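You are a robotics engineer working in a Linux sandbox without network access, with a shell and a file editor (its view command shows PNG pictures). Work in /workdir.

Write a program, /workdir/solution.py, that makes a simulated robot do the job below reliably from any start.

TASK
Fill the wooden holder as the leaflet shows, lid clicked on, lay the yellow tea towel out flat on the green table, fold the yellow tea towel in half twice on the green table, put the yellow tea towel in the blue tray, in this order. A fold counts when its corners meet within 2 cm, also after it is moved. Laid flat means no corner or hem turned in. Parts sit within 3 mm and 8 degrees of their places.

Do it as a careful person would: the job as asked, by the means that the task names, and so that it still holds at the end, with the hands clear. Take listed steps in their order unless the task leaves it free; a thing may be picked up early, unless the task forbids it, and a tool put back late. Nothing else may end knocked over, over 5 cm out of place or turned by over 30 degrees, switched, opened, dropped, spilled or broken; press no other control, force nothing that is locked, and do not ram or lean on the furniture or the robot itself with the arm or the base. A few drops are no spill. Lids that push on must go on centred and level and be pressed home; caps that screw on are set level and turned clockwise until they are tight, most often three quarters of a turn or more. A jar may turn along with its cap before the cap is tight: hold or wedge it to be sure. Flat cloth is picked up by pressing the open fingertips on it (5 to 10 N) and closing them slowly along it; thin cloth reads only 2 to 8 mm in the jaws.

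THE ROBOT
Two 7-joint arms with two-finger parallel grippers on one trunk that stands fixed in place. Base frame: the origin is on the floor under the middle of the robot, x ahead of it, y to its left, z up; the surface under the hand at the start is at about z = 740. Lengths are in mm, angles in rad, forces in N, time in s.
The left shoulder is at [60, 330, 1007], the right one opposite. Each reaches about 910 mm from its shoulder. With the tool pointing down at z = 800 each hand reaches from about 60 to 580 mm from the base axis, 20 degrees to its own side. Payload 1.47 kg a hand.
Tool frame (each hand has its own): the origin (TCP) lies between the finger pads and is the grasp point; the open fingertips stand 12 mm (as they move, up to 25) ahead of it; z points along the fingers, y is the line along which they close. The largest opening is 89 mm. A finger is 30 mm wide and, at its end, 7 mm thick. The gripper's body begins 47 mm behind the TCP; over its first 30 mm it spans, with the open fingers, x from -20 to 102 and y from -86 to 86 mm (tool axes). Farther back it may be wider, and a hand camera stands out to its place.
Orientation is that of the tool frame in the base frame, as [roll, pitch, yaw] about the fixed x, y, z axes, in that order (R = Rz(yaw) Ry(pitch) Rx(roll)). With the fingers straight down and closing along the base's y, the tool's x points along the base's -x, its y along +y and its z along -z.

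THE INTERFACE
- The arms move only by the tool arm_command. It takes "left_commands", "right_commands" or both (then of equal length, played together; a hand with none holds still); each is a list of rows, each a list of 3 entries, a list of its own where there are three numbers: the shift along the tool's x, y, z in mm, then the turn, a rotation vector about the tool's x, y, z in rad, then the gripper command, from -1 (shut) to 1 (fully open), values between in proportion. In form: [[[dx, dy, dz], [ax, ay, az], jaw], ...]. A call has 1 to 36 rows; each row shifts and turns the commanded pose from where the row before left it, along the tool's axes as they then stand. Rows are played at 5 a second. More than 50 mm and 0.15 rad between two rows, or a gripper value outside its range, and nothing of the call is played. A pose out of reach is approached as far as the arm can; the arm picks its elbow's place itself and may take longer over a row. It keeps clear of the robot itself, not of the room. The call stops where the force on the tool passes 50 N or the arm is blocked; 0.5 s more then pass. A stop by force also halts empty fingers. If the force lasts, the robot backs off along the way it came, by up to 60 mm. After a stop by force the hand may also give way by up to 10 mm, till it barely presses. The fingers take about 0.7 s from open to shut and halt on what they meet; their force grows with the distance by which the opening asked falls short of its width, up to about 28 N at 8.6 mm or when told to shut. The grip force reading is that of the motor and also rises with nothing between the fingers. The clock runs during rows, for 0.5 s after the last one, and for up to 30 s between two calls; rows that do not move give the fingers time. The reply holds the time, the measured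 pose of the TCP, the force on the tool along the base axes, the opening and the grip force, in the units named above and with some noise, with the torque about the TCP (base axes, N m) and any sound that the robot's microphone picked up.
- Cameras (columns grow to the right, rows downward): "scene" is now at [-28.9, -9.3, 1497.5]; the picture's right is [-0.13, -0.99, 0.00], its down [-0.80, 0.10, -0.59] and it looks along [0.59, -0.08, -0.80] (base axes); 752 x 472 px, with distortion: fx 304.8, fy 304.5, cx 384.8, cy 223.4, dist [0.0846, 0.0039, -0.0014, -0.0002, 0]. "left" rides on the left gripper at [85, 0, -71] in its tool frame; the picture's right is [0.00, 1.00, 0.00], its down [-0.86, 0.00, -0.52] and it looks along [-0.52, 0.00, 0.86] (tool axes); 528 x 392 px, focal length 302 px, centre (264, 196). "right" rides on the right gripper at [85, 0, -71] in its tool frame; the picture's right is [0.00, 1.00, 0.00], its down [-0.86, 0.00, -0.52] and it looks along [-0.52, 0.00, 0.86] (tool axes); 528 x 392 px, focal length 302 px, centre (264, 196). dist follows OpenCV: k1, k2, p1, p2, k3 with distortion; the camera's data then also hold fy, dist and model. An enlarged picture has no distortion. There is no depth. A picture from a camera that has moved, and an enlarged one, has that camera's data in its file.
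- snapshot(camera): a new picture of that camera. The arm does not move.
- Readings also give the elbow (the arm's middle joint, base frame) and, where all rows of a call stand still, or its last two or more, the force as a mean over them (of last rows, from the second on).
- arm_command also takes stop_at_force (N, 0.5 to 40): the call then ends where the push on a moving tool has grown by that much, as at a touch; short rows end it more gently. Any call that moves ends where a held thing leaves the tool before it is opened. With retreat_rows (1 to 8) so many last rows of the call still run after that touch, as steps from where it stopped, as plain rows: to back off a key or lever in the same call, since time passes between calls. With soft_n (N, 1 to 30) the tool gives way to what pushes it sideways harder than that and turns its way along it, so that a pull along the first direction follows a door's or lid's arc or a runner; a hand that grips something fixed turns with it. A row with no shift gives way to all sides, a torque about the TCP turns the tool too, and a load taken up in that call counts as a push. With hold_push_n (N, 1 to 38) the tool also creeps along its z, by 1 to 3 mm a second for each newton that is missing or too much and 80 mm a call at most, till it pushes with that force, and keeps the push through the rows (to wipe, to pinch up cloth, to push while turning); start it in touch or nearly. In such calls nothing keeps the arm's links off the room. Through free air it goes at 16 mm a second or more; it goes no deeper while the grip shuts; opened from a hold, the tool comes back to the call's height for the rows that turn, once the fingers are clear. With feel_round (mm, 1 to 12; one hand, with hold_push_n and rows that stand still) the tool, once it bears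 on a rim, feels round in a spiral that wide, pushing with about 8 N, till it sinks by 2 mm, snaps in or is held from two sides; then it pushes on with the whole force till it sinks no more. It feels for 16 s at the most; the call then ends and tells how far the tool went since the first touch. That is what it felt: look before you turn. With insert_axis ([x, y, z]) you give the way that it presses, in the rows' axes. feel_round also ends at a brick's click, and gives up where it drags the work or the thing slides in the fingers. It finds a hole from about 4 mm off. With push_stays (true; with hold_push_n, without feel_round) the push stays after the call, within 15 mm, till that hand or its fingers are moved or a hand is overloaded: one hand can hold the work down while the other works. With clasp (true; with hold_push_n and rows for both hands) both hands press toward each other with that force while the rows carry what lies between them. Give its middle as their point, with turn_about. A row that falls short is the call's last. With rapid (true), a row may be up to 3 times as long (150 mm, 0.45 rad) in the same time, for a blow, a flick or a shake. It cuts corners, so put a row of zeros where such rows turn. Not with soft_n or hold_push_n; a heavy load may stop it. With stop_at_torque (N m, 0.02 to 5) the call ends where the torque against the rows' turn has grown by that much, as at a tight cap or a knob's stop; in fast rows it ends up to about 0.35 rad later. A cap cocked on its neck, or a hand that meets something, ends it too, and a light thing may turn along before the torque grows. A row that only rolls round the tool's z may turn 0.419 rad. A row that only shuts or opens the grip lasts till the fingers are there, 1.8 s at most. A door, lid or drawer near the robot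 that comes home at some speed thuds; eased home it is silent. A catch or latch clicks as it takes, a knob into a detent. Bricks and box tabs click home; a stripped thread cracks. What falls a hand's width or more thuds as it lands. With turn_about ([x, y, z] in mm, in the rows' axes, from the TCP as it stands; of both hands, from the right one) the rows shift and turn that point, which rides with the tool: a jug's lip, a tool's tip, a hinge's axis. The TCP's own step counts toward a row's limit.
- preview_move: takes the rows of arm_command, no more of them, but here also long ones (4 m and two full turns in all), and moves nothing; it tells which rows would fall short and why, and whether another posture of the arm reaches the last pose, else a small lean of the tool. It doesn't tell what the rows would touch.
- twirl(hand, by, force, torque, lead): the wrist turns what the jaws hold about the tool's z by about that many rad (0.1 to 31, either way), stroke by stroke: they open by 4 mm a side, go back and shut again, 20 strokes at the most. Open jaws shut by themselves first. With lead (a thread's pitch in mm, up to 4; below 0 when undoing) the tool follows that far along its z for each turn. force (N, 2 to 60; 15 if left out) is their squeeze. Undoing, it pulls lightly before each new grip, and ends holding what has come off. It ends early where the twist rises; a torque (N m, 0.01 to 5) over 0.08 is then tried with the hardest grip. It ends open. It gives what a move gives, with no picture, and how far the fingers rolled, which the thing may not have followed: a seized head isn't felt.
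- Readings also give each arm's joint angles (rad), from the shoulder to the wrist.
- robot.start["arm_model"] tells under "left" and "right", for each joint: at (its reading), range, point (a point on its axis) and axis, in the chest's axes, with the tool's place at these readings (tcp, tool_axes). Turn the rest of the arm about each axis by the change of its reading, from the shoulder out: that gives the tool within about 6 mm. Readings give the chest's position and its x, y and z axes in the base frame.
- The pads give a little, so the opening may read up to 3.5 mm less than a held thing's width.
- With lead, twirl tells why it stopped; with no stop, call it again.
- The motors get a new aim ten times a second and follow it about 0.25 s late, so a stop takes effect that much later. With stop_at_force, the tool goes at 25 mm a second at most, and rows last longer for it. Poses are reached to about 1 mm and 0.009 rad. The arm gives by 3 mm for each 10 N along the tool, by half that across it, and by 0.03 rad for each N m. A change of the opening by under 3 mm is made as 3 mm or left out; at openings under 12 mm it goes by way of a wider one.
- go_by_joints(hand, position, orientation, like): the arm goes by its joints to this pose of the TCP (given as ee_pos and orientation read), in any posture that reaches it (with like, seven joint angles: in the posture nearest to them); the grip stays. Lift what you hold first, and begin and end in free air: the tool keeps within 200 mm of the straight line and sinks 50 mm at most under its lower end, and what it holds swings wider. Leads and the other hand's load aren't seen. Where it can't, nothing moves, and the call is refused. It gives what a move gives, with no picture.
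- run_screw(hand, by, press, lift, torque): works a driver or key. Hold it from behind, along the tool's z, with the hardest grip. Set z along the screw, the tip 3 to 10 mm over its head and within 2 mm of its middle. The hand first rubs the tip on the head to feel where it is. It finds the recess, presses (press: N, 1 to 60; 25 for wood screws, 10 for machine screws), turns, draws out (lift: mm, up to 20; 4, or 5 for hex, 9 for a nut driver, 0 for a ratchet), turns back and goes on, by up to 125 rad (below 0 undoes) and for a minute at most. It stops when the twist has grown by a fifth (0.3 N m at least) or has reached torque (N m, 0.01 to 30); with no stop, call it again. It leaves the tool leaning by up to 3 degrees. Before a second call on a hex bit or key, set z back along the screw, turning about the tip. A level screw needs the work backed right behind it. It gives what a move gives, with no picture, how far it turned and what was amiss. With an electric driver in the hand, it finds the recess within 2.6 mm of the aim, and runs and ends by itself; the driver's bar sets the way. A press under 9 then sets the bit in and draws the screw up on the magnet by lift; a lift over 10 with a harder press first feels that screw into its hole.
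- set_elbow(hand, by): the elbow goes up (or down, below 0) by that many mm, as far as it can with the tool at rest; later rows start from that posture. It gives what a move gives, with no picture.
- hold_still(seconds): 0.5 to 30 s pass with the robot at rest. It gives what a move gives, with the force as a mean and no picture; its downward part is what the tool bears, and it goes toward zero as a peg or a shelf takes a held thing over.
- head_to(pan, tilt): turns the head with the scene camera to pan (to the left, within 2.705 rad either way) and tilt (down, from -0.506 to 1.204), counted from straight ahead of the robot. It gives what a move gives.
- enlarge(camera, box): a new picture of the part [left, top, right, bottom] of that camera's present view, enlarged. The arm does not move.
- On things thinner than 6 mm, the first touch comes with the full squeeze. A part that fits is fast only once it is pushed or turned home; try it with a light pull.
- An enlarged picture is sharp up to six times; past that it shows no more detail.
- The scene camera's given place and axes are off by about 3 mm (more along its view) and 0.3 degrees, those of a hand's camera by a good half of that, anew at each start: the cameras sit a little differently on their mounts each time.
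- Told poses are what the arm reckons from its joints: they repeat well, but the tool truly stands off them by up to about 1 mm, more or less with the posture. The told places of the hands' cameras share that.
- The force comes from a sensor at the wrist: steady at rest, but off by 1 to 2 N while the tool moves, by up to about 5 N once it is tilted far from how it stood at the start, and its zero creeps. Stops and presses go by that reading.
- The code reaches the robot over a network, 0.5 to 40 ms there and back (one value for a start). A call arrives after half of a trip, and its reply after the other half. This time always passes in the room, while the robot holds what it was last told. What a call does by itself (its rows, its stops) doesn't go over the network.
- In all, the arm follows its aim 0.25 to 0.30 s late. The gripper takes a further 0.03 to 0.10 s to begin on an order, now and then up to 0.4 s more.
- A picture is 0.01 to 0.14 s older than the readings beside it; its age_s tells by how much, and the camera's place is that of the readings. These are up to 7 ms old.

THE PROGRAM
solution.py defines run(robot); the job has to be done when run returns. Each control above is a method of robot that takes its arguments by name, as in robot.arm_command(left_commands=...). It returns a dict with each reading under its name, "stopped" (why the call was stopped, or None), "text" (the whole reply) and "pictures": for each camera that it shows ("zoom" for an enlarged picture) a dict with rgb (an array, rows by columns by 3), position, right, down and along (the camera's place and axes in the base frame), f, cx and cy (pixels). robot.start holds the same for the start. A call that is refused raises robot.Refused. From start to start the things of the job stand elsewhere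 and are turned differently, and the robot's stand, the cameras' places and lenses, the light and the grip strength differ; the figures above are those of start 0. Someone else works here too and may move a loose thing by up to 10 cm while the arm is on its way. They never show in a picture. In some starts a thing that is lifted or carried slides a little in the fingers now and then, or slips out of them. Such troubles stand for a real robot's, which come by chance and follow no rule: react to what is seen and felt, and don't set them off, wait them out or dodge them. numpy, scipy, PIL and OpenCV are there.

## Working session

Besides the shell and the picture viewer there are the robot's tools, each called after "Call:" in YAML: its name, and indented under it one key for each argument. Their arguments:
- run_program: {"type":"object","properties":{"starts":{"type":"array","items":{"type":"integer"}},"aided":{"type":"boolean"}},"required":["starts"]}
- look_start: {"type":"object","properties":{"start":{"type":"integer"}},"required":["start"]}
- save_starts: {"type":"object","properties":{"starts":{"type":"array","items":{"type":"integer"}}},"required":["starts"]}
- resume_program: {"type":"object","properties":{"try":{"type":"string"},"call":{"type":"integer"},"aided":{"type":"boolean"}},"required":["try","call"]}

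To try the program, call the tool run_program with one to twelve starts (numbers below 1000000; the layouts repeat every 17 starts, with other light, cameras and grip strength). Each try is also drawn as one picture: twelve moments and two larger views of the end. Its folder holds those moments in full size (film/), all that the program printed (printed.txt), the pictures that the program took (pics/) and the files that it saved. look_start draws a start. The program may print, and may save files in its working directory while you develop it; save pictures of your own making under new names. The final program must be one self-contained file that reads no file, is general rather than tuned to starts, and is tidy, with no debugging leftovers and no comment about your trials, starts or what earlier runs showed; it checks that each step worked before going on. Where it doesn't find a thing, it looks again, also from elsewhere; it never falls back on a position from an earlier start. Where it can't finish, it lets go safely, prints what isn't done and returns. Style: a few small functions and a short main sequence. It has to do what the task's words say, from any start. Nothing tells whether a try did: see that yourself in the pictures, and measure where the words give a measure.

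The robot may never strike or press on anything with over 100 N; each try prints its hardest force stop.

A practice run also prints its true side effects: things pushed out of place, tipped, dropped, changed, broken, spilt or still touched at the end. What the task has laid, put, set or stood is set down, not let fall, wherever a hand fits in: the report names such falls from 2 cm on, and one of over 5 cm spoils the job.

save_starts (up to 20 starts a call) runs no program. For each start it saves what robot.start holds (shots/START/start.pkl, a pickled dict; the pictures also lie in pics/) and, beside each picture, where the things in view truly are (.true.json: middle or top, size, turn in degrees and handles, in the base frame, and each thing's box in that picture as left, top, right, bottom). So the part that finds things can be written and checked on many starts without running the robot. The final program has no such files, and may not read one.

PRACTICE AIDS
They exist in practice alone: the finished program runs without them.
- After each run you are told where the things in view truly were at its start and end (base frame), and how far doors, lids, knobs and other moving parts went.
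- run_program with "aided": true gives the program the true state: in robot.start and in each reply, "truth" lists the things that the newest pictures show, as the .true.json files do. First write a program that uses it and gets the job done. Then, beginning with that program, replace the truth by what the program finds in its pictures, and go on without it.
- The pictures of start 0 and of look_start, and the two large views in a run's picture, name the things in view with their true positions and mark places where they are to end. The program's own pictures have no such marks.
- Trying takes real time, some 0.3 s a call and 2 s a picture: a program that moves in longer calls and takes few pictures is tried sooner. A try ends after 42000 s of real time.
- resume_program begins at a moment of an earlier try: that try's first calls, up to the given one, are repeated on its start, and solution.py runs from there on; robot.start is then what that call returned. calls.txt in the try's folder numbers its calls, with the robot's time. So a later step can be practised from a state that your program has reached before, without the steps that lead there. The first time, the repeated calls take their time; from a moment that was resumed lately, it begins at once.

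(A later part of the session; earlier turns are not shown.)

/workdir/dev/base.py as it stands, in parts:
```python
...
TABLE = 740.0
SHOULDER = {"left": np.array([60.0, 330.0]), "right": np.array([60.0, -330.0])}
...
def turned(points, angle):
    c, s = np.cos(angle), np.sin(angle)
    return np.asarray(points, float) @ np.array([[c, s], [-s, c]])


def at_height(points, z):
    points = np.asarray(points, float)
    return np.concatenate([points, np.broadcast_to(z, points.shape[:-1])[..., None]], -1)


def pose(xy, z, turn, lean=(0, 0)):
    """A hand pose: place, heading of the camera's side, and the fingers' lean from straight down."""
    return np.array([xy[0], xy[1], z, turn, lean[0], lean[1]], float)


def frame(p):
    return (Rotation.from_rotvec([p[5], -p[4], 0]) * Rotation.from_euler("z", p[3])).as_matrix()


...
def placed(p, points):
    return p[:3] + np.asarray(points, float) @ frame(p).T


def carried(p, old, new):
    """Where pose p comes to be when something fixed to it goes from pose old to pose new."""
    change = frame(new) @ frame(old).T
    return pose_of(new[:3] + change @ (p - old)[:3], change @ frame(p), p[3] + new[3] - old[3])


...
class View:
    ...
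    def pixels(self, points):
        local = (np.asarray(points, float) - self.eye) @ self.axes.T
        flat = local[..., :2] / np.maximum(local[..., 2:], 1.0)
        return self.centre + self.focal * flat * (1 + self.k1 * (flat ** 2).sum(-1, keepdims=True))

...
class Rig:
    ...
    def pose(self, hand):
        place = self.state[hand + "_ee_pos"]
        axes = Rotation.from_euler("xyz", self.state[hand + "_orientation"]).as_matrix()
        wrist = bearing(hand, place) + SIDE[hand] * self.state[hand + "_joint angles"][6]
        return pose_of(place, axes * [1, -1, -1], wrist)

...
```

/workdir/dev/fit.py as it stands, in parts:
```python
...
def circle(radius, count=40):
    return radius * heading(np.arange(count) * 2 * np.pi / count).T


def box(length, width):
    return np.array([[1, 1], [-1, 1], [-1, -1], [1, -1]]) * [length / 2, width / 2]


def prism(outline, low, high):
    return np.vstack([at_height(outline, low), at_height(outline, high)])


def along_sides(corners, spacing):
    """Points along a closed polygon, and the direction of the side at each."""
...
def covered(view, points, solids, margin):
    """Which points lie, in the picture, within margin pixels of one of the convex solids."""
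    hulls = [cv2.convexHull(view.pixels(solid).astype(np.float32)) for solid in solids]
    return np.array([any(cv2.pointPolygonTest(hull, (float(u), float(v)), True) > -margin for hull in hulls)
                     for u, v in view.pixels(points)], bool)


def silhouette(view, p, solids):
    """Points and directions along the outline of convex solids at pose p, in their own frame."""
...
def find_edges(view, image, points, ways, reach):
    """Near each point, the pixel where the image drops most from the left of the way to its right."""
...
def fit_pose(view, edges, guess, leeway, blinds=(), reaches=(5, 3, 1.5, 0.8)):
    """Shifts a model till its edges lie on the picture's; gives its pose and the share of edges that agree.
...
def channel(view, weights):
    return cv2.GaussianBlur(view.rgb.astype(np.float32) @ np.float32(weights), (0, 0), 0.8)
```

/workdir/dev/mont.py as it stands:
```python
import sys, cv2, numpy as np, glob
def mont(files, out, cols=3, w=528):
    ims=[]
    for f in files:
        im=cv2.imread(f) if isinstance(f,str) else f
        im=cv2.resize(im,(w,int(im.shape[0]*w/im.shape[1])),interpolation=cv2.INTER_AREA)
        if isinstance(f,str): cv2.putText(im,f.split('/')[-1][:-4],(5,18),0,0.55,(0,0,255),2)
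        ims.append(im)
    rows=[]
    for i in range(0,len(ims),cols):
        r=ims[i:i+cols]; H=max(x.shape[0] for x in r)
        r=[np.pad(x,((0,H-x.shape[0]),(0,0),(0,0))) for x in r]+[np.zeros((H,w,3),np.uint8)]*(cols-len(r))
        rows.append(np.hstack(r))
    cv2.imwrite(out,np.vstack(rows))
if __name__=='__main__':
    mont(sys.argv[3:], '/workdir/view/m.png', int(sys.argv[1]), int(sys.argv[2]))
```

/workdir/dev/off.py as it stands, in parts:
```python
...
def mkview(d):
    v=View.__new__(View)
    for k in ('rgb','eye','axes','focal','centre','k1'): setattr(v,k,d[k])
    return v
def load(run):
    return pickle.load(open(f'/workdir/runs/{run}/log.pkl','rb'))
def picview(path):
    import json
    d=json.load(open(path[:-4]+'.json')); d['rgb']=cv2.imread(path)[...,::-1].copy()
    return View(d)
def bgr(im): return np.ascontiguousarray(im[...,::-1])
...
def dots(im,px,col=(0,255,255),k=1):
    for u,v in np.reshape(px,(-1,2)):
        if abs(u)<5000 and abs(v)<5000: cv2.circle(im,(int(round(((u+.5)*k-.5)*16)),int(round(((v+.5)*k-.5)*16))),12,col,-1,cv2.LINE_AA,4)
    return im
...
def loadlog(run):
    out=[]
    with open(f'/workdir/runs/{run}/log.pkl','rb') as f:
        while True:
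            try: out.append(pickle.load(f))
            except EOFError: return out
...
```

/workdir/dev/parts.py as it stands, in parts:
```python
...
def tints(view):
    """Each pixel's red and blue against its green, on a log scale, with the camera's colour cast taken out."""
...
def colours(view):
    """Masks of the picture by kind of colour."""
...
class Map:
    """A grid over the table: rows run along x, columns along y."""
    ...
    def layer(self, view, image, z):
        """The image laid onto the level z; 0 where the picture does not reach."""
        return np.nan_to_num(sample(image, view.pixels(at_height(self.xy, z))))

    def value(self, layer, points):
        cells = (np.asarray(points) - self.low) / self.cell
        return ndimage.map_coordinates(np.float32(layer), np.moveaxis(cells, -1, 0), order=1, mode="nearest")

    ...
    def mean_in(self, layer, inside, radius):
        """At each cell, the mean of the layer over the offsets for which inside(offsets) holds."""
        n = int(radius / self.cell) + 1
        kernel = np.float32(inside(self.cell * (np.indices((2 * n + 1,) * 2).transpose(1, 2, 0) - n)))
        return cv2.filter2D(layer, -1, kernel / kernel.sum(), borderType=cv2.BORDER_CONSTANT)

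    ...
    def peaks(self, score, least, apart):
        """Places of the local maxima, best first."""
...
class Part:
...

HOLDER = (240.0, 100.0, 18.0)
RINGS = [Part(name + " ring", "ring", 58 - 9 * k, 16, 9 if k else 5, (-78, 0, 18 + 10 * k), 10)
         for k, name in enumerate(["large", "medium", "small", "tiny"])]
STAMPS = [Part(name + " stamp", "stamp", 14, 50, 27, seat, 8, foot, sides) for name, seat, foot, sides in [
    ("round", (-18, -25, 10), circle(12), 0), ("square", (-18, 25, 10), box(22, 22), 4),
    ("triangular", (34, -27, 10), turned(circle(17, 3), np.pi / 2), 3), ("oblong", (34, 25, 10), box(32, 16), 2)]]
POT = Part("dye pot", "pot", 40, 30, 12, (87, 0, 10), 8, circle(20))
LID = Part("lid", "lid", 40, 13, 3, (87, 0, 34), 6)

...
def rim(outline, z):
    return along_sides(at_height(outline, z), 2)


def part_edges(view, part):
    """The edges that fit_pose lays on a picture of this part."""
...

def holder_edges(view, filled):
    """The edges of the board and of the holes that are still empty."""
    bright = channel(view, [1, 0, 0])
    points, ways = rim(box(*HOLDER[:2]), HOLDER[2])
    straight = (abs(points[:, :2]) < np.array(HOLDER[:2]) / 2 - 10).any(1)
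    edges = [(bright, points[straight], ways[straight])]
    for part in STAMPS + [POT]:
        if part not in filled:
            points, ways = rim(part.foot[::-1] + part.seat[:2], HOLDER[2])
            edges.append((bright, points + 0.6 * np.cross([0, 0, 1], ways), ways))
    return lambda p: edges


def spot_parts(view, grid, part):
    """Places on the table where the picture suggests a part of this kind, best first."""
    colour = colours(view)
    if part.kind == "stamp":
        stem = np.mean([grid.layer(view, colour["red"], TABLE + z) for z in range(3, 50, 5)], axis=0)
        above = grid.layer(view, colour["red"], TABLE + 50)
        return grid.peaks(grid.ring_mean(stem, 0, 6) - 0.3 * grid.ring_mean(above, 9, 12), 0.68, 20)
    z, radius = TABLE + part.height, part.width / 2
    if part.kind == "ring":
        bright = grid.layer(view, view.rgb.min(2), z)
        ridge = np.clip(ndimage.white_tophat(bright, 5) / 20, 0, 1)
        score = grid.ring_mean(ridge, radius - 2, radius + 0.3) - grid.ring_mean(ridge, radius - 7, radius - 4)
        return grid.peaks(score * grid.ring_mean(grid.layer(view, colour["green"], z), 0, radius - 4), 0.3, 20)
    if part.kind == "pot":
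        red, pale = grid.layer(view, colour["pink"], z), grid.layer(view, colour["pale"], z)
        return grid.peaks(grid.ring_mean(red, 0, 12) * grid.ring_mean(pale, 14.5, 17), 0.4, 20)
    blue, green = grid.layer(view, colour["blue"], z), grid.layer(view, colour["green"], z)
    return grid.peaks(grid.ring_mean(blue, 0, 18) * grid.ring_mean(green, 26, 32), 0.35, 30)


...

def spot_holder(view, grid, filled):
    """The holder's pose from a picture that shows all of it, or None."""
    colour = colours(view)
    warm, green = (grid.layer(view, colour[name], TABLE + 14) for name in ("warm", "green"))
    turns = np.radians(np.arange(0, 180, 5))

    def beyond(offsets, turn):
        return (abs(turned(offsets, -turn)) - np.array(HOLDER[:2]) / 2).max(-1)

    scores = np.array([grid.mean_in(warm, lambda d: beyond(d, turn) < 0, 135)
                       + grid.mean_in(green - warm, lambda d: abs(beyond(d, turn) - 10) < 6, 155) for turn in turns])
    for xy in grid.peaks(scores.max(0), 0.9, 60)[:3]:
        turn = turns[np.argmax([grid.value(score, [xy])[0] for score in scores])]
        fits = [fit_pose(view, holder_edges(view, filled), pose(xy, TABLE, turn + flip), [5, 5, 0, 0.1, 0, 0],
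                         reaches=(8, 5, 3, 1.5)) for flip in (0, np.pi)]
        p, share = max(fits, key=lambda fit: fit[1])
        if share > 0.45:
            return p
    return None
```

```bash
cd /workdir/runs; for s in 1 3 8 12 14; do echo == $s; grep "inspect\|down\|FELT\|touch\|pressed\|BUMP\|EMPTY\|SLIP" 008_start$s/notes.txt | sed 's/inspect \([a-z]*\).*/\n\1/' | sed 's/^\[[0-9]* [0-9]*s\] //' | tr '\n' ' ' | sed 's/  */ /g' | cut -c1-1100; echo; done; grep -B1 -A3 FELT 008_start1/notes.txt | head -12 | cut -c1-300
```

```text
== 1
 large down [ 0.33 -0.18 -0.11] medium down [-0.43 -0.04 0.14] small down [-0.12 -0.14 0.96] tiny down [-0.03 -0.42 6.2 ] FELT [-4.23 3.74 -3.9 ] square down [0.33 0.21 7.89] FELT [1.32 1.58 5.81] down [ 0.48 -0.46 0.43] oblong down [0.26 0.66 8.85] FELT [4.09 5.03 6.93] down [ 0.51 -0.88 6.91] FELT [ 1.26 -3.24 3.73] down [0.35 0.42 9.11] FELT [ 1.87 -0.23 7.25] down [ 0.71 -0.1 5.3 ] FELT [0.92 1.85 3.09] round down [ 0.56 -0.47 7.86] FELT [-2.76 5.72 -0.94] topped in row 5 (left hand): it sank and bears again, or is held from two sides; the commanded pose is now the measured one triangular triangular down [-0.33 -0.07 5.11] FELT [2.19 1.37 4.6 ] down [-0.57 0.18 5.54] FELT [-1.74 -2.97 4.74] down [-0.26 0.16 4.9 ] FELT [2.26 1.15 4.39] down [-0.07 -0.13 5.01] FELT [2.53 0.69 4.61] 

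== 3
 large down [ 0.58 -0.19 -0.16] medium SLIPPED 38.9 medium down [ 0.27 -0.3 -0.85] small down [ 0.05 -0.47 0.32] tiny down [-0.11 0.19 -0.06] square down [-0.18 0. -0.77] triangular down [0.35 0.01 0.12] round down [-0.45 0.13 0.42] oblong down [-0.05 0.03 0.74] dye down [0.19 0.32 7.14] FELT [-1.55 0.57 0.44] stopped in row 5 (left hand): it sank and bears again, or is held from two sides; the commanded pose is now the measured one lid down [ 3.44 0.47 31.18] 

== 8
 large down [ 1.15 0.08 -0.44] medium down [ 0.28 -0.18 -1.09] small down [-0.2 -0.21 0.07] tiny tiny tiny tiny tiny tiny tiny down [0.08 0.19 0.16] oblong down [0.31 0.23 6.82] FELT [5.18 7.5 5.32] down [0.56 0.3 6.94] FELT [-1.05 -1.63 3.85] down [-0.25 -0.11 0.3 ] round down [ 0.41 -0.18 7.92] FELT [-2.02 2.51 -0.67] stopped in row 5 (left hand): it sank and bears again, or is held from two sides; the commanded pose is now the measured one triangular down [-0.18 -0.14 6.69] FELT [-1.81 0.57 -2.61] stopped in row 5 (left hand): it sank and bears again, or is held from two sides; the commanded pose is now the measured one square down [ 0.57 0.26 -0.22] dye down [-0.38 0.22 5.39] FELT [-2.3 0.11 -1.01] stopped in row 5 (left hand): it sank and bears again, or is held from two sides; the commanded pose is now the measured one lid down [0.72 0.27 0.93] touch [ 0.98 -0.39 -13.02] pressed [ 2.28 -0.89 -14.42] [-13.8 2.5 31.7] ['heard: snap'] 

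== 12
 large down [0.08 0.42 0.55] medium down [0.55 0.24 0.72] small down [ 0.41 0.05 -0.27] tiny down [ 0.63 -0.26 0.07] square down [ 0.22 -0.32 7.35] FELT [5.13 6.3 4.52] down [ 1.07 -0.26 6.72] FELT [-1.47 -2.51 3.56] down [ 0.03 -0.12 7.99] FELT [-2.6 -2.68 4.07] down [0.24 0.02 9.76] FELT [-1.13 -0.9 0.38] stopped in row 5 (left hand): it sank and bears again, or is held from two sides; the commanded pose is now the measured one round down [-0.01 -0.42 0.28] oblong down [ 0.67 -0.36 1.49] triangular down [0.18 0.02 8.08] FELT [-5.39 -0.89 -1.83] dye down [-0.26 -0.28 6.56] FELT [-2.03 0.42 0.05] stopped in row 5 (left hand): it sank and bears again, or is held from two sides; the commanded pose is now the measured one lid down [ 0.07 -0.13 1.73] touch [ 0.82 0.02 -7.5 ] pressed [ 1.12 -0.48 -9.5 ] [-12.3 0.4 28.4] ['heard: snap'] 

== 14
 large down [-0.23 -0.88 -0.71] medium down [ 0.53 -0.33 -0.54] small down [0.34 0.36 0.91] tiny down [-0.18 -0.1 0.72] triangular down [0.97 0.57 6.39] FELT [-4.7 1.4 -2.59] topped in row 5 (left hand): it sank and bears again, or is held from two sides; the commanded pose is now the measured one square down [ 1.3 -0.03 7.24] FELT [0.77 0.05 5.24] down [-0.2 0.34 -0.1 ] round down [ 0.66 -0.38 8.13] FELT [-2.25 2.76 -0.35] topped in row 5 (left hand): it sank and bears again, or is held from two sides; the commanded pose is now the measured one oblong down [0. 0.37 7.42] FELT [ 0.39 0.01 -2.07] dye down [-0.32 -0.24 7.04] FELT [-1.33 -0.14 -0.06] topped in row 5 (left hand): it sank and bears again, or is held from two sides; the commanded pose is now the measured one lid lid 

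[86 94s] down [-0.03 -0.42  6.2 ]
[87 111s] FELT [-4.23  3.74 -3.9 ] 
[92 116s] inspect square stamp [560.01 186.5  740.64   0.47] 1.0
[94 118s] pregrasp [-0.81 -0.11  0.   -0.01] 1.0 [-0.08 -0.    0.  ]
[101 126s] compare part [ 0.59  1.27  0.96  0.65  0.22 -0.05] 1.0 holder [-0.84  3.79 -0.15  0.75] 0.78
--
[107 131s] down [0.33 0.21 7.89]
[108 148s] FELT [1.32 1.58 5.81] 
[112 151s] compare part [ 1.1   0.49  2.07  1.91  2.61 -0.62] 1.0 holder [ 2.45  1.07 -0.19  1.38] 0.81
[116 153s] compare part [ 0.43 -0.12 -0.11 -0.07  0.23 -0.21] 1.0 holder [-0.05 -0.22  0.06 -0.06] 0.81
[118 157s] down [ 0.48 -0.46  0.43]
--
```

```bash
cd /workdir/dev; cat > m8.py <<'E'
from off import *
ALL={p.name:p for p in RINGS+STAMPS+[POT,LID]}
def draw(d):
    v=mkview(d); im=cv2.resize(bgr(v.rgb),None,fx=1.5,fy=1.5,interpolation=cv2.INTER_CUBIC)
    filled=[ALL[n] for n in d['filled']]
    for _,pts,_w in holder_edges(v,filled)(d['holder']):
        P=placed(d['holder'],pts); dots(im,v.pixels(P[~covered(v,P,d['blinds'],0)]),(0,255,255),1.5)
    part=ALL[d['part']]
    for _,pts,_w in part_edges(v,part)(d['seen']): dots(im,v.pixels(placed(d['seen'],pts)),(255,255,0),1.5)
    return im
if __name__=='__main__':
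    ims=[]
    for a in sys.argv[1:]:
        run,n=a.split(':'); ims.append(draw([d for d in loadlog(run) if d['n']==int(n) and d['tag']=='compare'][0]))
    mont(ims,'/workdir/view/m.png',2,792)
E
python3 m8.py 008_start1:242 008_start5:24 008_start3:216 008_start14:233
```

```text
(no output)
```

View /workdir/view/m.png

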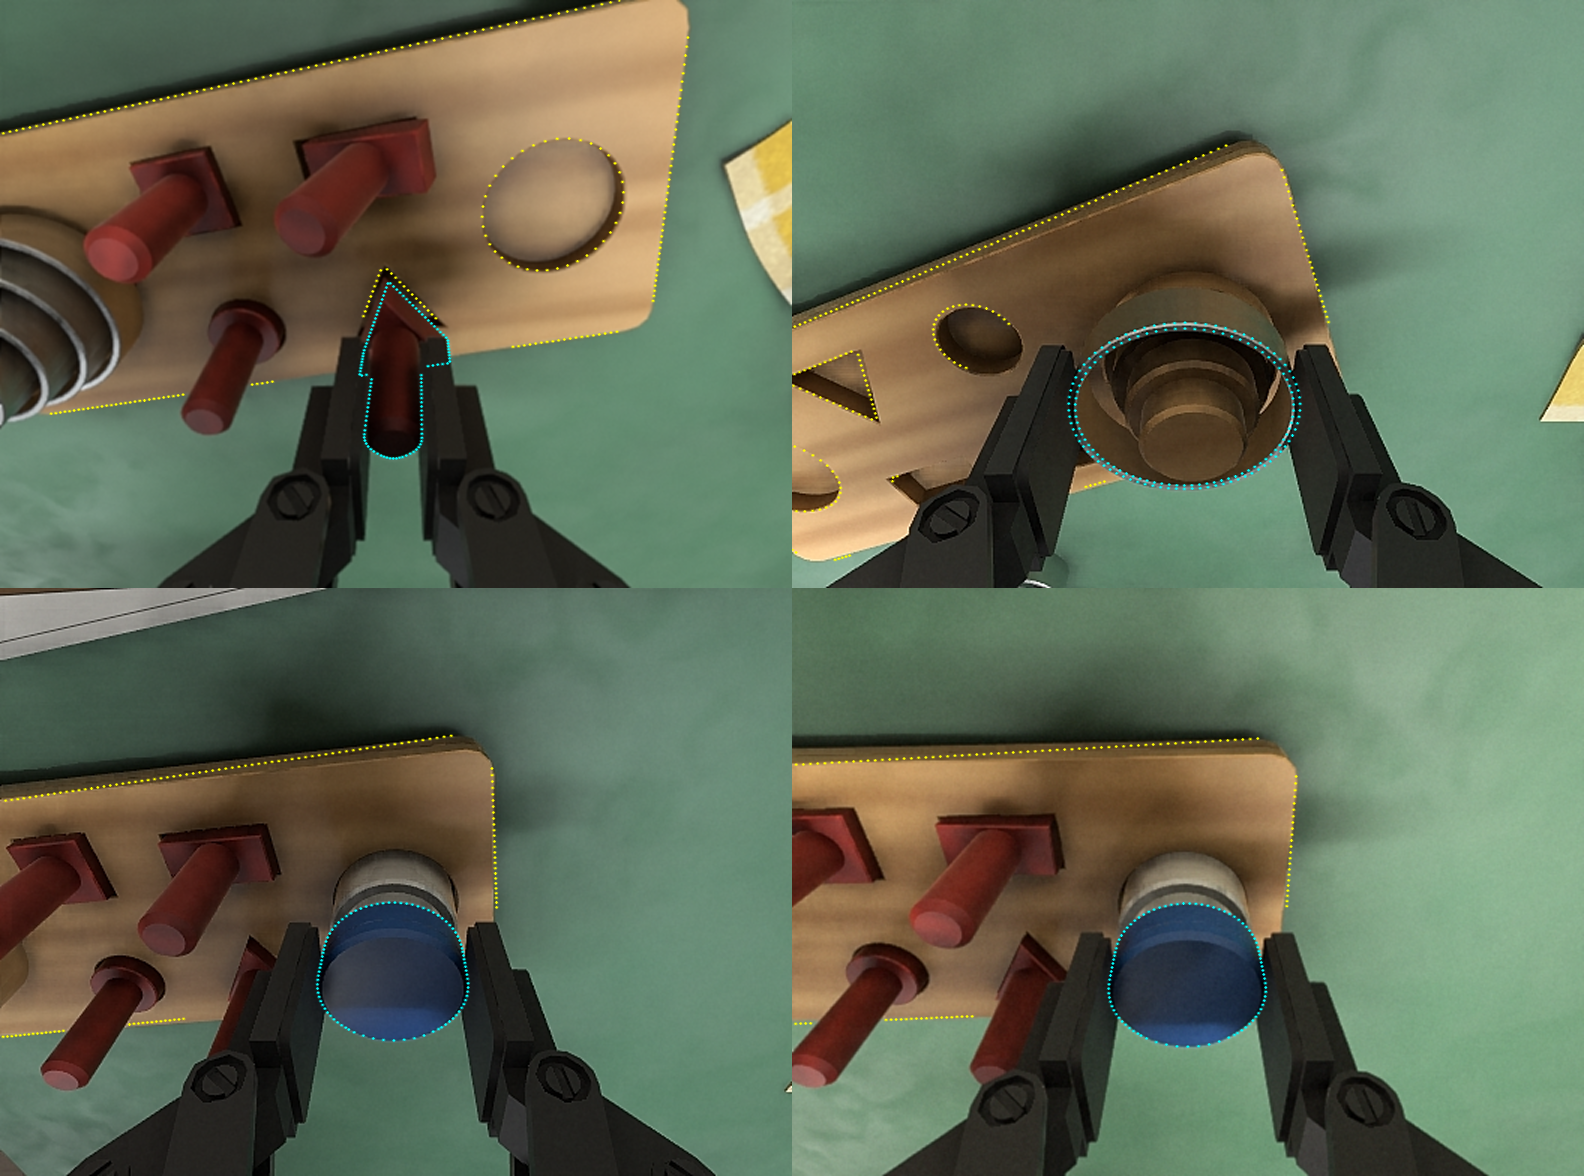

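```bash
cd /workdir/dev; python3 - <<'E'
s=open('parts.py').read()
old=s[s.index('def holder_edges(view, filled):'):s.index('def spot_parts(')]
new='''def hole_edges(view, parts):
    """The rims of these parts' holes."""
    bright, edges = channel(view, [1, 0, 0]), []
    for part in parts:
        points, ways = rim(part.foot[::-1] + part.seat[:2], HOLDER[2])
        edges.append((bright, points + 0.6 * np.cross([0, 0, 1], ways), ways))
    return lambda p: edges


def holder_edges(view, filled):
    """The board's outline and the holes that are still empty."""
    tint, holes = 80 * tints(view)[0], hole_edges(view, [part for part in STAMPS + [POT] if part not in filled])

    def edges(p):
        points, ways = silhouette(view, p, [prism(box(*HOLDER[:2]), 0, HOLDER[2])])
        straight = (abs(points[:, :2]) < np.array(HOLDER[:2]) / 2 - 10).any(1)
        straight &= ~covered(view, placed(p, points), [placed(p, CONE)], 3)
        return [(tint, points[straight], ways[straight])] + holes(p)

    return edges


'''
s=s.replace(old,new)
s=s.replace('''LID = Part(''','''CONE = np.vstack([prism(circle(27), 18, 28), at_height(circle(14), 58)]) + RINGS[0].seat * np.array([1, 1, 0])
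LID = Part(''')
open('parts.py','w').write(s)
E
cat > m9.py <<'E'
from off import *
import re
ALL={p.name:p for p in RINGS+STAMPS+[POT,LID]}
for run in sys.argv[1:]:
    notes=open(f'/workdir/runs/{run}/notes.txt').read().split('\n')
    zs=[float(l.split('[')[2].split()[2]) for l in notes if 'inspect' in l]; level=np.median(zs)
    print(run,'level',level,np.std(zs).round(2))
    log=[d for d in loadlog(run) if d['tag']=='compare']
    seen_names=set()
    for d,e in zip(log,log[1:]):
        if d['part'] in seen_names or e['part']!=d['part'] or e['hand'][2]>d['hand'][2]-10: continue
        seen_names.add(d['part']); part=ALL[d['part']]
        v=mkview(d); c=mkview(d['close']); filled=[ALL[n] for n in d['filled']]
        held=d['held'].copy(); held[2]+=level-740
        seen,s=fit_pose(c,part_edges(c,part),held,[2,2,0,.1*bool(part.sides),0,0],d['blinds'][:2])
        free,sf=fit_pose(c,part_edges(c,part),held,[2,2,2,.1*bool(part.sides),.03,.03],d['blinds'][:2])
        g=d['holder'].copy(); g[2]=level
        H,a=fit_pose(v,holder_edges(v,filled),g,[5,5,0,.1,0,0],d['blinds'],reaches=(9,5,3,1.5,.8))
        Hz,az=fit_pose(v,holder_edges(v,filled),g,[5,5,3,.1,0,0],d['blinds'],reaches=(9,5,3,1.5,.8))
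        seat=placed(H,part.seat); ho=''
        if part.foot is not None:
            H2,a2=fit_pose(v,hole_edges(v,[part]),H,[1,1,0,0,0,0],d['blinds'],reaches=(1.5,.8)); ho=f'hole {(H2-H)[:2]} {a2:.2f}'
        # old final estimate of the hand's goal, against the new
        old_goal=placed(e['holder'],part.seat)-e['seen'][:3]
        new_goal=seat-carried(seen,d['hand'],e['hand'])[:3]
        res=[l for l in notes if l and int(l[1:].split()[0])>e['n'] and ('down' in l or 'FELT' in l)][:2]
        res=' '.join(l.split('] ',1)[1][:26] for l in res if l is res[0] or 'FELT' in l)
        print(f"{part.name[:6]} s {s:.2f}/{sf:.2f} a {a:.2f}/{az:.2f} z {Hz[2]-level:+.1f} new-old {(new_goal-old_goal)} {ho} | {res}")
E
python3 m9.py 008_start1 008_start8 008_start12 008_start14
```

```text
008_start1 level 740.25 1.05
large  s 0.46/0.60 a 0.64/0.85 z +1.1 new-old [0.25 0.01 0.2 ]  | down [ 0.33 -0.18 -0.11]
medium s 0.50/0.56 a 0.56/0.86 z +1.8 new-old [-0.75 -0.26 -1.39]  | down [-0.43 -0.04  0.14]
small  s 0.58/0.63 a 0.64/0.84 z +1.2 new-old [-0.71  0.19 -1.46]  | down [-0.12 -0.14  0.96]
tiny r s 0.55/0.67 a 0.63/0.85 z +1.3 new-old [-1.71  0.72 -1.72]  | down [-0.03 -0.42  6.2 ] FELT [-4.23  3.74 -3.9 ] 
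square s 0.69/1.00 a 0.66/0.81 z +1.1 new-old [ 0.79 -1.    0.48] hole [-0.42  0.21] 0.61 | down [0.33 0.21 7.89] FELT [1.32 1.58 5.81] 
oblong s 1.00/1.00 a 0.67/0.92 z +1.6 new-old [ 1.94 -2.75  4.89] hole [-0.24  0.31] 0.62 | down [0.26 0.66 8.85] FELT [4.09 5.03 6.93] 
round  s 0.77/1.00 a 0.46/0.80 z +2.8 new-old [-0.51 -0.53 -1.25] hole [-0.17 -0.18] 0.53 | down [ 0.56 -0.47  7.86] FELT [-2.76  5.72 -0.94] t
triang s 0.97/1.00 a 0.54/0.90 z +2.6 new-old [-2.37 -2.67 -2.36] hole [-0.29  0.54] 0.54 | down [-0.33 -0.07  5.11] FELT [2.19 1.37 4.6 ] 
008_start8 level 740.915 0.62
large  s 0.20/0.57 a 0.58/0.81 z +1.5 new-old [0.44 1.23 0.05]  | down [ 1.15  0.08 -0.44]
medium s 0.25/0.56 a 0.54/0.78 z +1.4 new-old [-0.29  0.59 -0.93]  | down [ 0.28 -0.18 -1.09]
small  s 0.43/0.57 a 0.53/0.78 z +1.7 new-old [-0.28  0.74 -1.46]  | down [-0.2  -0.21  0.07]
tiny r s 0.38/0.65 a 0.56/0.80 z +1.7 new-old [1.62 0.25 0.35]  | down [0.08 0.19 0.16]
oblong s 0.69/1.00 a 0.64/0.77 z +1.8 new-old [-0.26 -0.8  -0.47] hole [-0.3   0.42] 0.54 | down [0.31 0.23 6.82] FELT [5.18 7.5  5.32] 
round  s 1.00/1.00 a 0.46/0.75 z +1.5 new-old [ 0.52 -0.02  0.4 ] hole [-0.5 -0.1] 0.62 | down [ 0.41 -0.18  7.92] FELT [-2.02  2.51 -0.67] s
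triang s 0.69/1.00 a 0.55/0.87 z +2.7 new-old [ 0.31 -0.69 -0.49] hole [-0.09  0.45] 0.67 | down [-0.18 -0.14  6.69] FELT [-1.81  0.57 -2.61] s
square s 0.92/0.92 a 0.67/0.87 z +1.7 new-old [-0.31 -0.71 -0.34] hole [0.07 0.32] 0.57 | down [ 0.57  0.26 -0.22]
dye po s 0.56/0.77 a 0.74/0.94 z +2.5 new-old [-0.09 -1.   -0.91] hole [-0.07  0.12] 0.57 | down [-0.38  0.22  5.39] FELT [-2.3   0.11 -1.01] s
lid s 1.00/1.00 a 0.76/1.00 z +2.2 new-old [-0.26 -0.68 -1.25]  | down [0.72 0.27 0.93]
008_start12 level 737.04 0.51
large  s 0.57/0.60 a 0.77/0.88 z +1.0 new-old [1.23 0.46 0.73]  | down [0.08 0.42 0.55]
medium s 0.40/0.55 a 0.68/0.92 z +1.2 new-old [2.04 0.21 0.91]  | down [0.55 0.24 0.72]
small  s 0.50/0.60 a 0.79/0.89 z +0.9 new-old [1.7  0.54 0.76]  | down [ 0.41  0.05 -0.27]
tiny r s 0.54/0.59 a 0.76/0.93 z +1.1 new-old [1.   0.58 0.21]  | down [ 0.63 -0.26  0.07]
square s 0.71/0.93 a 0.73/0.87 z +1.0 new-old [-0.09  0.93 -0.65] hole [-0.22 -0.81] 0.59 | down [ 0.22 -0.32  7.35] FELT [5.13 6.3  4.52] 
round  s 0.78/0.96 a 0.50/0.87 z +1.0 new-old [ 0.85  0.53 -0.06] hole [-0.23 -0.81] 0.70 | down [-0.01 -0.42  0.28]
oblong s 0.83/0.92 a 0.75/0.87 z +1.2 new-old [1.02 0.13 1.98] hole [-0.05  0.21] 0.52 | down [ 0.67 -0.36  1.49]
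triang s 0.96/0.98 a 0.50/0.88 z +3.1 new-old [ 1.21 -1.25  0.47] hole [-1.53  1.69] 0.62 | down [0.18 0.02 8.08] FELT [-5.39 -0.89 -1.83] 
dye po s 0.59/0.72 a 0.92/0.93 z +0.5 new-old [ 0.44 -0.77  0.46] hole [0.25 0.74] 0.72 | down [-0.26 -0.28  6.56] FELT [-2.03  0.42  0.05] s
lid s 0.90/0.91 a 1.00/1.00 z +0.6 new-old [ 0.16 -0.16  0.19]  | down [ 0.07 -0.13  1.73]
008_start14 level 741.55 0.57
large  s 0.31/0.52 a 0.56/0.86 z +2.0 new-old [ 0.38  1.26 -0.63]  | down [-0.23 -0.88 -0.71]
medium s 0.44/0.51 a 0.54/0.89 z +1.6 new-old [ 0.83  0.58 -0.54]  | down [ 0.53 -0.33 -0.54]
small  s 0.58/0.56 a 0.52/0.81 z +1.6 new-old [1.39 0.68 0.24]  | down [0.34 0.36 0.91]
tiny r s 0.41/0.60 a 0.48/0.85 z +1.7 new-old [-0.23 -0.98 -1.09]  | down [-0.18 -0.1   0.72]
triang s 0.68/1.00 a 0.45/0.77 z +2.8 new-old [-1.67 -1.66 -1.72] hole [-0.11  0.81] 0.62 | down [0.97 0.57 6.39] FELT [-4.7   1.4  -2.59] t
square s 0.73/1.00 a 0.61/0.83 z +1.7 new-old [-0.07 -0.84 -1.26] hole [-0.48  0.67] 0.52 | down [ 1.3  -0.03  7.24] FELT [0.77 0.05 5.24] 
round  s 0.62/1.00 a 0.49/0.78 z +1.6 new-old [0.79 0.6  0.13] hole [-0.82 -0.24] 0.50 | down [ 0.66 -0.38  8.13] FELT [-2.25  2.76 -0.35] t
oblong s 0.65/1.00 a 0.76/0.88 z +1.3 new-old [ 0.56 -1.09  0.28] hole [-0.28  0.34] 0.52 | down [0.   0.37 7.42] FELT [ 0.39  0.01 -2.07] 
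dye po s 0.68/0.76 a 0.84/0.95 z +1.2 new-old [0.6  0.   0.04] hole [-0.09  0.86] 0.59 | down [-0.32 -0.24  7.04] FELT [-1.33 -0.14 -0.06] t
lid s 0.96/1.00 a 0.98/1.00 z +0.5 new-old [-2.86  0.52  0.17]  | 
```

```bash
cd /workdir/dev; cat > m10.py <<'E'
from off import *
ALL={p.name:p for p in RINGS+STAMPS+[POT,LID]}
HO=STAMPS+[POT]
obs=[]; poses=[]; runs=['008_start1','008_start3','008_start8','008_start12','008_start14','008_start0','008_start5','008_start13']; levels=[]
for r,run in enumerate(runs):
    notes=open(f'/workdir/runs/{run}/notes.txt').read().split('\n')
    levels.append(np.median([float(l.split('[')[2].split()[2]) for l in notes if 'inspect' in l]))
    log=[d for d in loadlog(run) if d['tag']=='compare']
    items=[(mkview(d),d['holder'],d['blinds'],[ALL[n] for n in d['filled']]) for d in log[:12]]
    f=sorted(glob.glob(f'/workdir/runs/{run}/pics/*_left.png'))[1]
    items.append((picview(f),log[0]['guess'],[],[]))
    for v,H,bl,filled in items:
        H,a=fit_pose(v,holder_edges(v,filled),H,[5,5,3,.1,0,0],bl,reaches=(5,3,1.5))
        if a<0.7: continue
        k=len(poses); poses.append(H)
        for j,(im,pts,ways) in enumerate(holder_edges(v,filled)(H)):
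            px,n,st,ins=find_edges(v,im,placed(H,pts),ways@frame(H).T,1.5)
            ok=ins&(st>4)&~covered(v,placed(H,pts),bl,0)
            hid=-1 if j==0 else HO.index([p for p in HO if p not in filled][j-1])
            out=np.cross(ways,[0,0,1.]) if j else None
            if ok.sum(): obs.append((r,k,v,hid,pts[ok],ways[ok],px[ok],n[ok],st[ok]))
N=len(poses); R=len(runs)
def res(x,detail=False):
    g=x[:20]; zr=x[20:20+R]; P=x[20+R:].reshape(N,3); out=[]
    for r,k,v,hid,pts,ways,px,n,st in obs:
        p=pts.copy()
        if hid<0:
            sx=abs(abs(p[:,0])-120)<.01; sy=abs(abs(p[:,1])-50)<.01
            p[sx,0]+=np.sign(p[sx,0])*g[0]; p[sy,1]+=np.sign(p[sy,1])*g[1]; p[p[:,2]<1,2]+=g[2]
            p[p[:,2]>17,2]+=g[18]
        else:
            p[:,:2]+=g[3+3*hid:5+3*hid]; p+=g[5+3*hid]*np.cross([0,0,1.],ways)
        H=poses[k].copy(); H[[0,1,3]]+=P[k]*[1,1,.01]; H[2]=740+zr[r]
        e=((v.pixels(placed(H,p))-px)*n).sum(1)*np.linalg.norm(H[:3]-v.eye)/v.focal[0]
        out.append(e)
    return out if detail else np.concatenate(out+[g*0.05])
x=least_squares(res,np.zeros(20+R+3*N),loss='cauchy',f_scale=0.25,max_nfev=25).x
print('board half len/width, bottom z, top z',x[:3],x[18]); 
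for i,p in enumerate(HO): print(p.name,x[3+3*i:6+3*i])
print('z per run',x[20:20+R],'parts',np.array(levels)-740)
D=res(x,True)
for hid in range(-1,5):
    e=np.concatenate([d for d,o in zip(D,obs) if o[3]==hid]); print(hid,len(e),np.percentile(e,[5,25,50,75,95]))
E
time python3 m10.py
```

```text
board half len/width, bottom z, top z [0.78 0.64 2.19] 0.2511116518971873
round stamp [-0.01 -0.11  0.4 ]
square stamp [-0.07  0.02  0.42]
triangular stamp [ 0.19 -0.13  0.27]
oblong stamp [0.14 0.12 0.39]
dye pot [0.25 0.09 0.4 ]
z per run [ 0.02 -2.76  1.38 -3.32  1.99 -2.18 -0.59 -1.87] parts [ 0.25 -2.36  0.91 -2.96  1.55 -2.09 -0.11 -1.74]
-1 19487 [-0.34 -0.1   0.    0.1   0.26]
0 1209 [-0.34 -0.14  0.    0.13  0.33]
1 2742 [-0.43 -0.15 -0.    0.15  0.51]
2 2618 [-0.3  -0.13 -0.01  0.13  0.38]
3 3268 [-0.39 -0.13 -0.    0.14  0.39]
4 2128 [-0.35 -0.15 -0.01  0.16  0.46]
real	2m46.712s
user	2m53.347s
sys	0m2.727s
```

```bash
cd /workdir/dev; python3 - <<'E'
s=open('parts.py').read()
s=s.replace("HOLDER = (240.0, 100.0, 18.0)","HOLDER = (241.4, 101.2, 18.0)")
s=s.replace("points + 0.6 * np.cross","points + np.cross")
s=s.replace("prism(box(*HOLDER[:2]), 0, HOLDER[2])","prism(box(*HOLDER[:2]), 2, HOLDER[2])")
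old=s[s.index('def hole_edges('):s.index('def spot_parts(')]
new='''def holder_edges(view, filled):
    """The board's outline and the rims of the holes that are still empty."""
    tint, bright, holes = 80 * tints(view)[0], channel(view, [1, 0, 0]), []
    for part in STAMPS + [POT]:
        if part not in filled:
            points, ways = rim(part.foot[::-1] + part.seat[:2], HOLDER[2])
            holes.append((bright, points + np.cross([0, 0, 1], ways), ways))

    def edges(p):
        points, ways = silhouette(view, p, [prism(box(*HOLDER[:2]), 2, HOLDER[2])])
        straight = (abs(points[:, :2]) < np.array(HOLDER[:2]) / 2 - 10).any(1)
        straight &= ~covered(view, placed(p, points), [placed(p, CONE)], 3)
        return [(tint, points[straight], ways[straight])] + holes

    return edges


'''
s=s.replace(old,new)
old=s[s.index('def spot_holder('):]
new='''def spot_holder(view, grid, filled):
    """The holder's pose from a picture that shows all of it, or None."""
    colour = colours(view)
    green = grid.layer(view, colour["green"], TABLE + 14)
    wood = grid.layer(view, (colour["warm"] | colour["red"]) & ~colour["yellow"], TABLE + 14)
    turns = np.radians(np.arange(0, 180, 5))

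    def beyond(offsets, turn):
        return (abs(turned(offsets, -turn)) - np.array(HOLDER[:2]) / 2).max(-1)

    scores = np.array([grid.mean_in(wood - green, lambda d: beyond(d, turn) < 0, 135)
                       + grid.mean_in(green - wood, lambda d: abs(beyond(d, turn) - 10) < 6, 155) for turn in turns])
    for xy in grid.peaks(scores.max(0), 0.7, 60)[:3]:
        turn = turns[np.argmax([grid.value(score, [xy])[0] for score in scores])]
        guess = fit_pose(view, holder_edges(view, STAMPS + [POT]), pose(xy, TABLE, turn), [5, 5, 0, 0.1, 0, 0],
                         reaches=(12, 8, 5))[0]
        fits = [fit_pose(view, holder_edges(view, filled), guess + [0, 0, 0, flip, 0, 0], [5, 5, 3, 0.1, 0, 0])
                for flip in (0, np.pi)]
        p, share = max(fits, key=lambda fit: fit[1])
        if share > 0.5 and abs(p[2] - TABLE) < 20:
            return p
    return None
'''
s=s.replace(old,new)
open('parts.py','w').write(s)
E
cat > m11.py <<'E'
from off import *
import json
for s in (0,1,3,5,8,12,13,14):
    run=f'008_start{s}'; fs=sorted(glob.glob(f'/workdir/runs/{run}/pics/*.png'))
    out=[]
    for f,filled in [([x for x in fs if 'zoom' in x][0],[]),([x for x in fs if 'left' in x][1],[])]+([(x,STAMPS+[POT]) for x in fs if 'scene' in x][-1:] if s in(8,12,14) else [])+([(x,STAMPS+[POT]) for x in fs if 'left' in x][-4:] if s in(14,) else []):
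        v=picview(f); p=spot_holder(v,Map((400,-100),(900,650),4),filled)
        out.append('None' if p is None else f'{p[:4]} {fit_pose(v,holder_edges(v,filled),p,[1,1,1,.1,0,0],reaches=(.8,))[1]:.2f}')
    print(s,*out)
E
python3 m11.py
```

```text
0 [675.06 350.96 726.46   1.6 ] 0.95 [675.36 350.05 738.22   1.6 ] 1.00
1 [659.36 259.9  734.44   4.8 ] 0.93 [657.04 263.45 740.83   4.8 ] 0.95
3 [618.43 383.28 740.11   4.76] 0.80 [616.3  383.14 737.35   4.76] 0.92
5 [705.22 271.95 731.13   1.74] 0.91 [706.01 273.57 739.71   1.74] 0.95
8 [567.18 372.77 738.74   4.71] 0.82 [562.97 371.53 741.88   4.71] 0.92 [562.77 371.94 742.41   1.55] 0.87
12 [628.3  407.33 729.09   4.68] 0.83 [620.67 403.99 737.19   4.67] 0.97 [625.11 404.32 730.14   4.65] 0.82
13 [573.75 174.46 734.76   4.68] 0.90 [574.93 173.45 739.04   4.68] 0.95
14 [681.75 392.43 737.25   4.71] 0.84 [685.48 385.89 742.71   4.7 ] 0.95 [677.63 392.95 740.73   4.69] 0.90 [683.79 386.32 745.86   1.54] 0.99 [682.26 387.6  741.74   1.54] 0.86 None None
```

```bash
cd /workdir/dev; cat > m12.py <<'E'
from off import *
import json
W,L=320,int(sys.argv[1])
for s in range(17):
    t=json.load(open(glob.glob(f'/workdir/shots/{s}/pics/*scene*.true.json')[0])); t=t if isinstance(t,list) else t.get('things',t)
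    d={x['name']:x for x in t}; c=np.array(d['green table']['top'][:2])
    g=Map(c-[400,650],c+[400,650],4)
    free=(abs(g.xy-c)<[340,590]).all(-1)
    H=d['wooden holder']; T=d['tray']
    free&=~g.filled(turned(box(242,102),np.radians(H['yaw']))+H['centre'][:2])
    free&=~g.filled(turned(box(235,305),np.radians(T['yaw']))+T['top'][:2])
    free&=~g.filled(box(200,340)+np.array(H['centre'][:2])+[250,30])
    room=(ndimage.distance_transform_edt(free)-ndimage.distance_transform_edt(~free))*4
    M=Map(c-[250,300],c+[150,300],8).xy.reshape(-1,2)
    out=[]
    for a in range(-90,90,15):
        B=turned(box(W,L),np.radians(a)); P=along_sides(B,20)[0]; P=np.vstack([P,B])
        cl=g.value(room,M[:,None]+P).min(1)
        C=M[:,None]+B
        far=np.minimum(np.linalg.norm(C-SHOULDER['left'],axis=-1),np.linalg.norm(C-SHOULDER['right'],axis=-1)).max(1)
        cl[far>860]=-999
        out.append(int(cl.max()))
    print(s,int(c[0]-340),out)
E
echo "angle of the short side from x: -90..75"; python3 m12.py 450
```

```text
angle of the short side from x: -90..75
0 375 [73, 15, -28, -38, -4, 28, 49, 32, 7, -34, -36, 7]
1 325 [13, -13, -20, -22, -15, 10, 42, 19, -14, -11, 9, 40]
2 375 [23, -12, -34, -31, -6, 13, 38, 7, -19, -41, -38, -4]
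3 275 [113, 79, 55, 33, 40, 71, 89, 65, 43, 46, 55, 79]
4 425 [6, -28, -60, -58, -13, 20, 46, -19, -37, -58, -60, -28]
5 425 [17, -32, -64, -62, -41, -1, 38, 13, -29, -62, -64, -48]
6 275 [9, -17, -20, -17, -3, 21, 38, 7, -15, 0, 29, 18]
7 325 [26, -6, -28, -28, -17, 13, 44, 17, -13, -19, -12, 31]
8 275 [34, 8, -11, -18, -22, 4, 27, 15, -16, -32, -5, 26]
9 425 [17, -36, -64, -58, -13, 17, 46, -8, -21, -64, -64, -29]
10 425 [19, -28, -60, -64, -37, 31, 65, 35, -21, -58, -64, -44]
11 425 [25, -28, -60, -64, -37, 21, 37, 36, -21, -58, -60, -44]
12 325 [74, 47, 6, 0, -4, 15, 26, 21, -4, -18, 7, 55]
13 275 [14, -13, -20, -21, -21, 13, 46, 14, -17, -32, -28, -2]
14 375 [73, 7, -36, -38, 6, 40, 57, 32, 11, -34, -28, 7]
15 425 [17, -28, -64, -64, -37, 29, 69, 47, -13, -58, -64, -44]
16 375 [66, 15, -27, -34, -3, 13, 19, 13, -8, -23, -27, 7]
```

```bash
cd /workdir/dev; sed -i 's/P=np.vstack(\[P,B\])/P=np.vstack([P,B,0.66*P[::3],0.33*P[::5]])/' m12.py; sed -i 's/out.append(int(cl.max()))/out.append(int(cl.max())); a==0 and out.append(M[cl.argmax()].tolist())/' m12.py; python3 m12.py 450
```

```text
0 375 [73, 15, -28, -42, -4, 28, 49, [585.0, -46.0], 32, 7, -34, -36, 7]
1 325 [-18, -34, -38, -42, -39, -38, -26, [463.0, 52.0], -32, -40, -42, -33, -10]
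2 375 [23, -12, -42, -45, -31, -18, -27, [737.0, -28.0], -35, -36, -44, -44, -4]
3 275 [113, 79, 55, 33, 40, 71, 89, [525.0, -54.0], 65, 43, 46, 55, 79]
4 425 [6, -49, -64, -58, -37, -32, -22, [571.0, 116.0], -30, -46, -58, -60, -36]
5 425 [17, -32, -64, -62, -45, -13, -2, [587.0, -84.0], -16, -29, -62, -64, -48]
6 275 [-8, -18, -38, -41, -38, -32, -37, [565.0, 218.0], -38, -39, -44, -25, -5]
7 325 [26, -6, -40, -42, -32, -24, -26, [463.0, -20.0], -28, -27, -19, -12, 31]
8 275 [34, 3, -11, -30, -25, -23, -19, [421.0, 36.0], -28, -36, -32, -5, 26]
9 425 [17, -36, -64, -58, -36, 17, 29, [707.0, -94.0], -8, -21, -64, -64, -36]
10 425 [19, -28, -60, -64, -37, 31, 65, [707.0, -112.0], 35, -21, -58, -64, -44]
11 425 [25, -28, -60, -64, -37, 21, 37, [627.0, -72.0], 36, -21, -64, -64, -44]
12 325 [74, 47, -4, 0, -4, 15, 26, [511.0, 26.0], 21, -4, -18, 7, 55]
13 275 [14, -13, -33, -42, -40, -38, -31, [445.0, 56.0], -40, -40, -42, -28, -2]
14 375 [73, 7, -36, -42, 6, 40, 57, [593.0, -22.0], 32, 11, -34, -28, 7]
15 425 [17, -28, -64, -64, -39, 29, 69, [659.0, -128.0], 47, -13, -58, -64, -44]
16 375 [66, 15, -34, -42, -3, 13, 19, [561.0, -14.0], 13, -8, -42, -35, 7]
```

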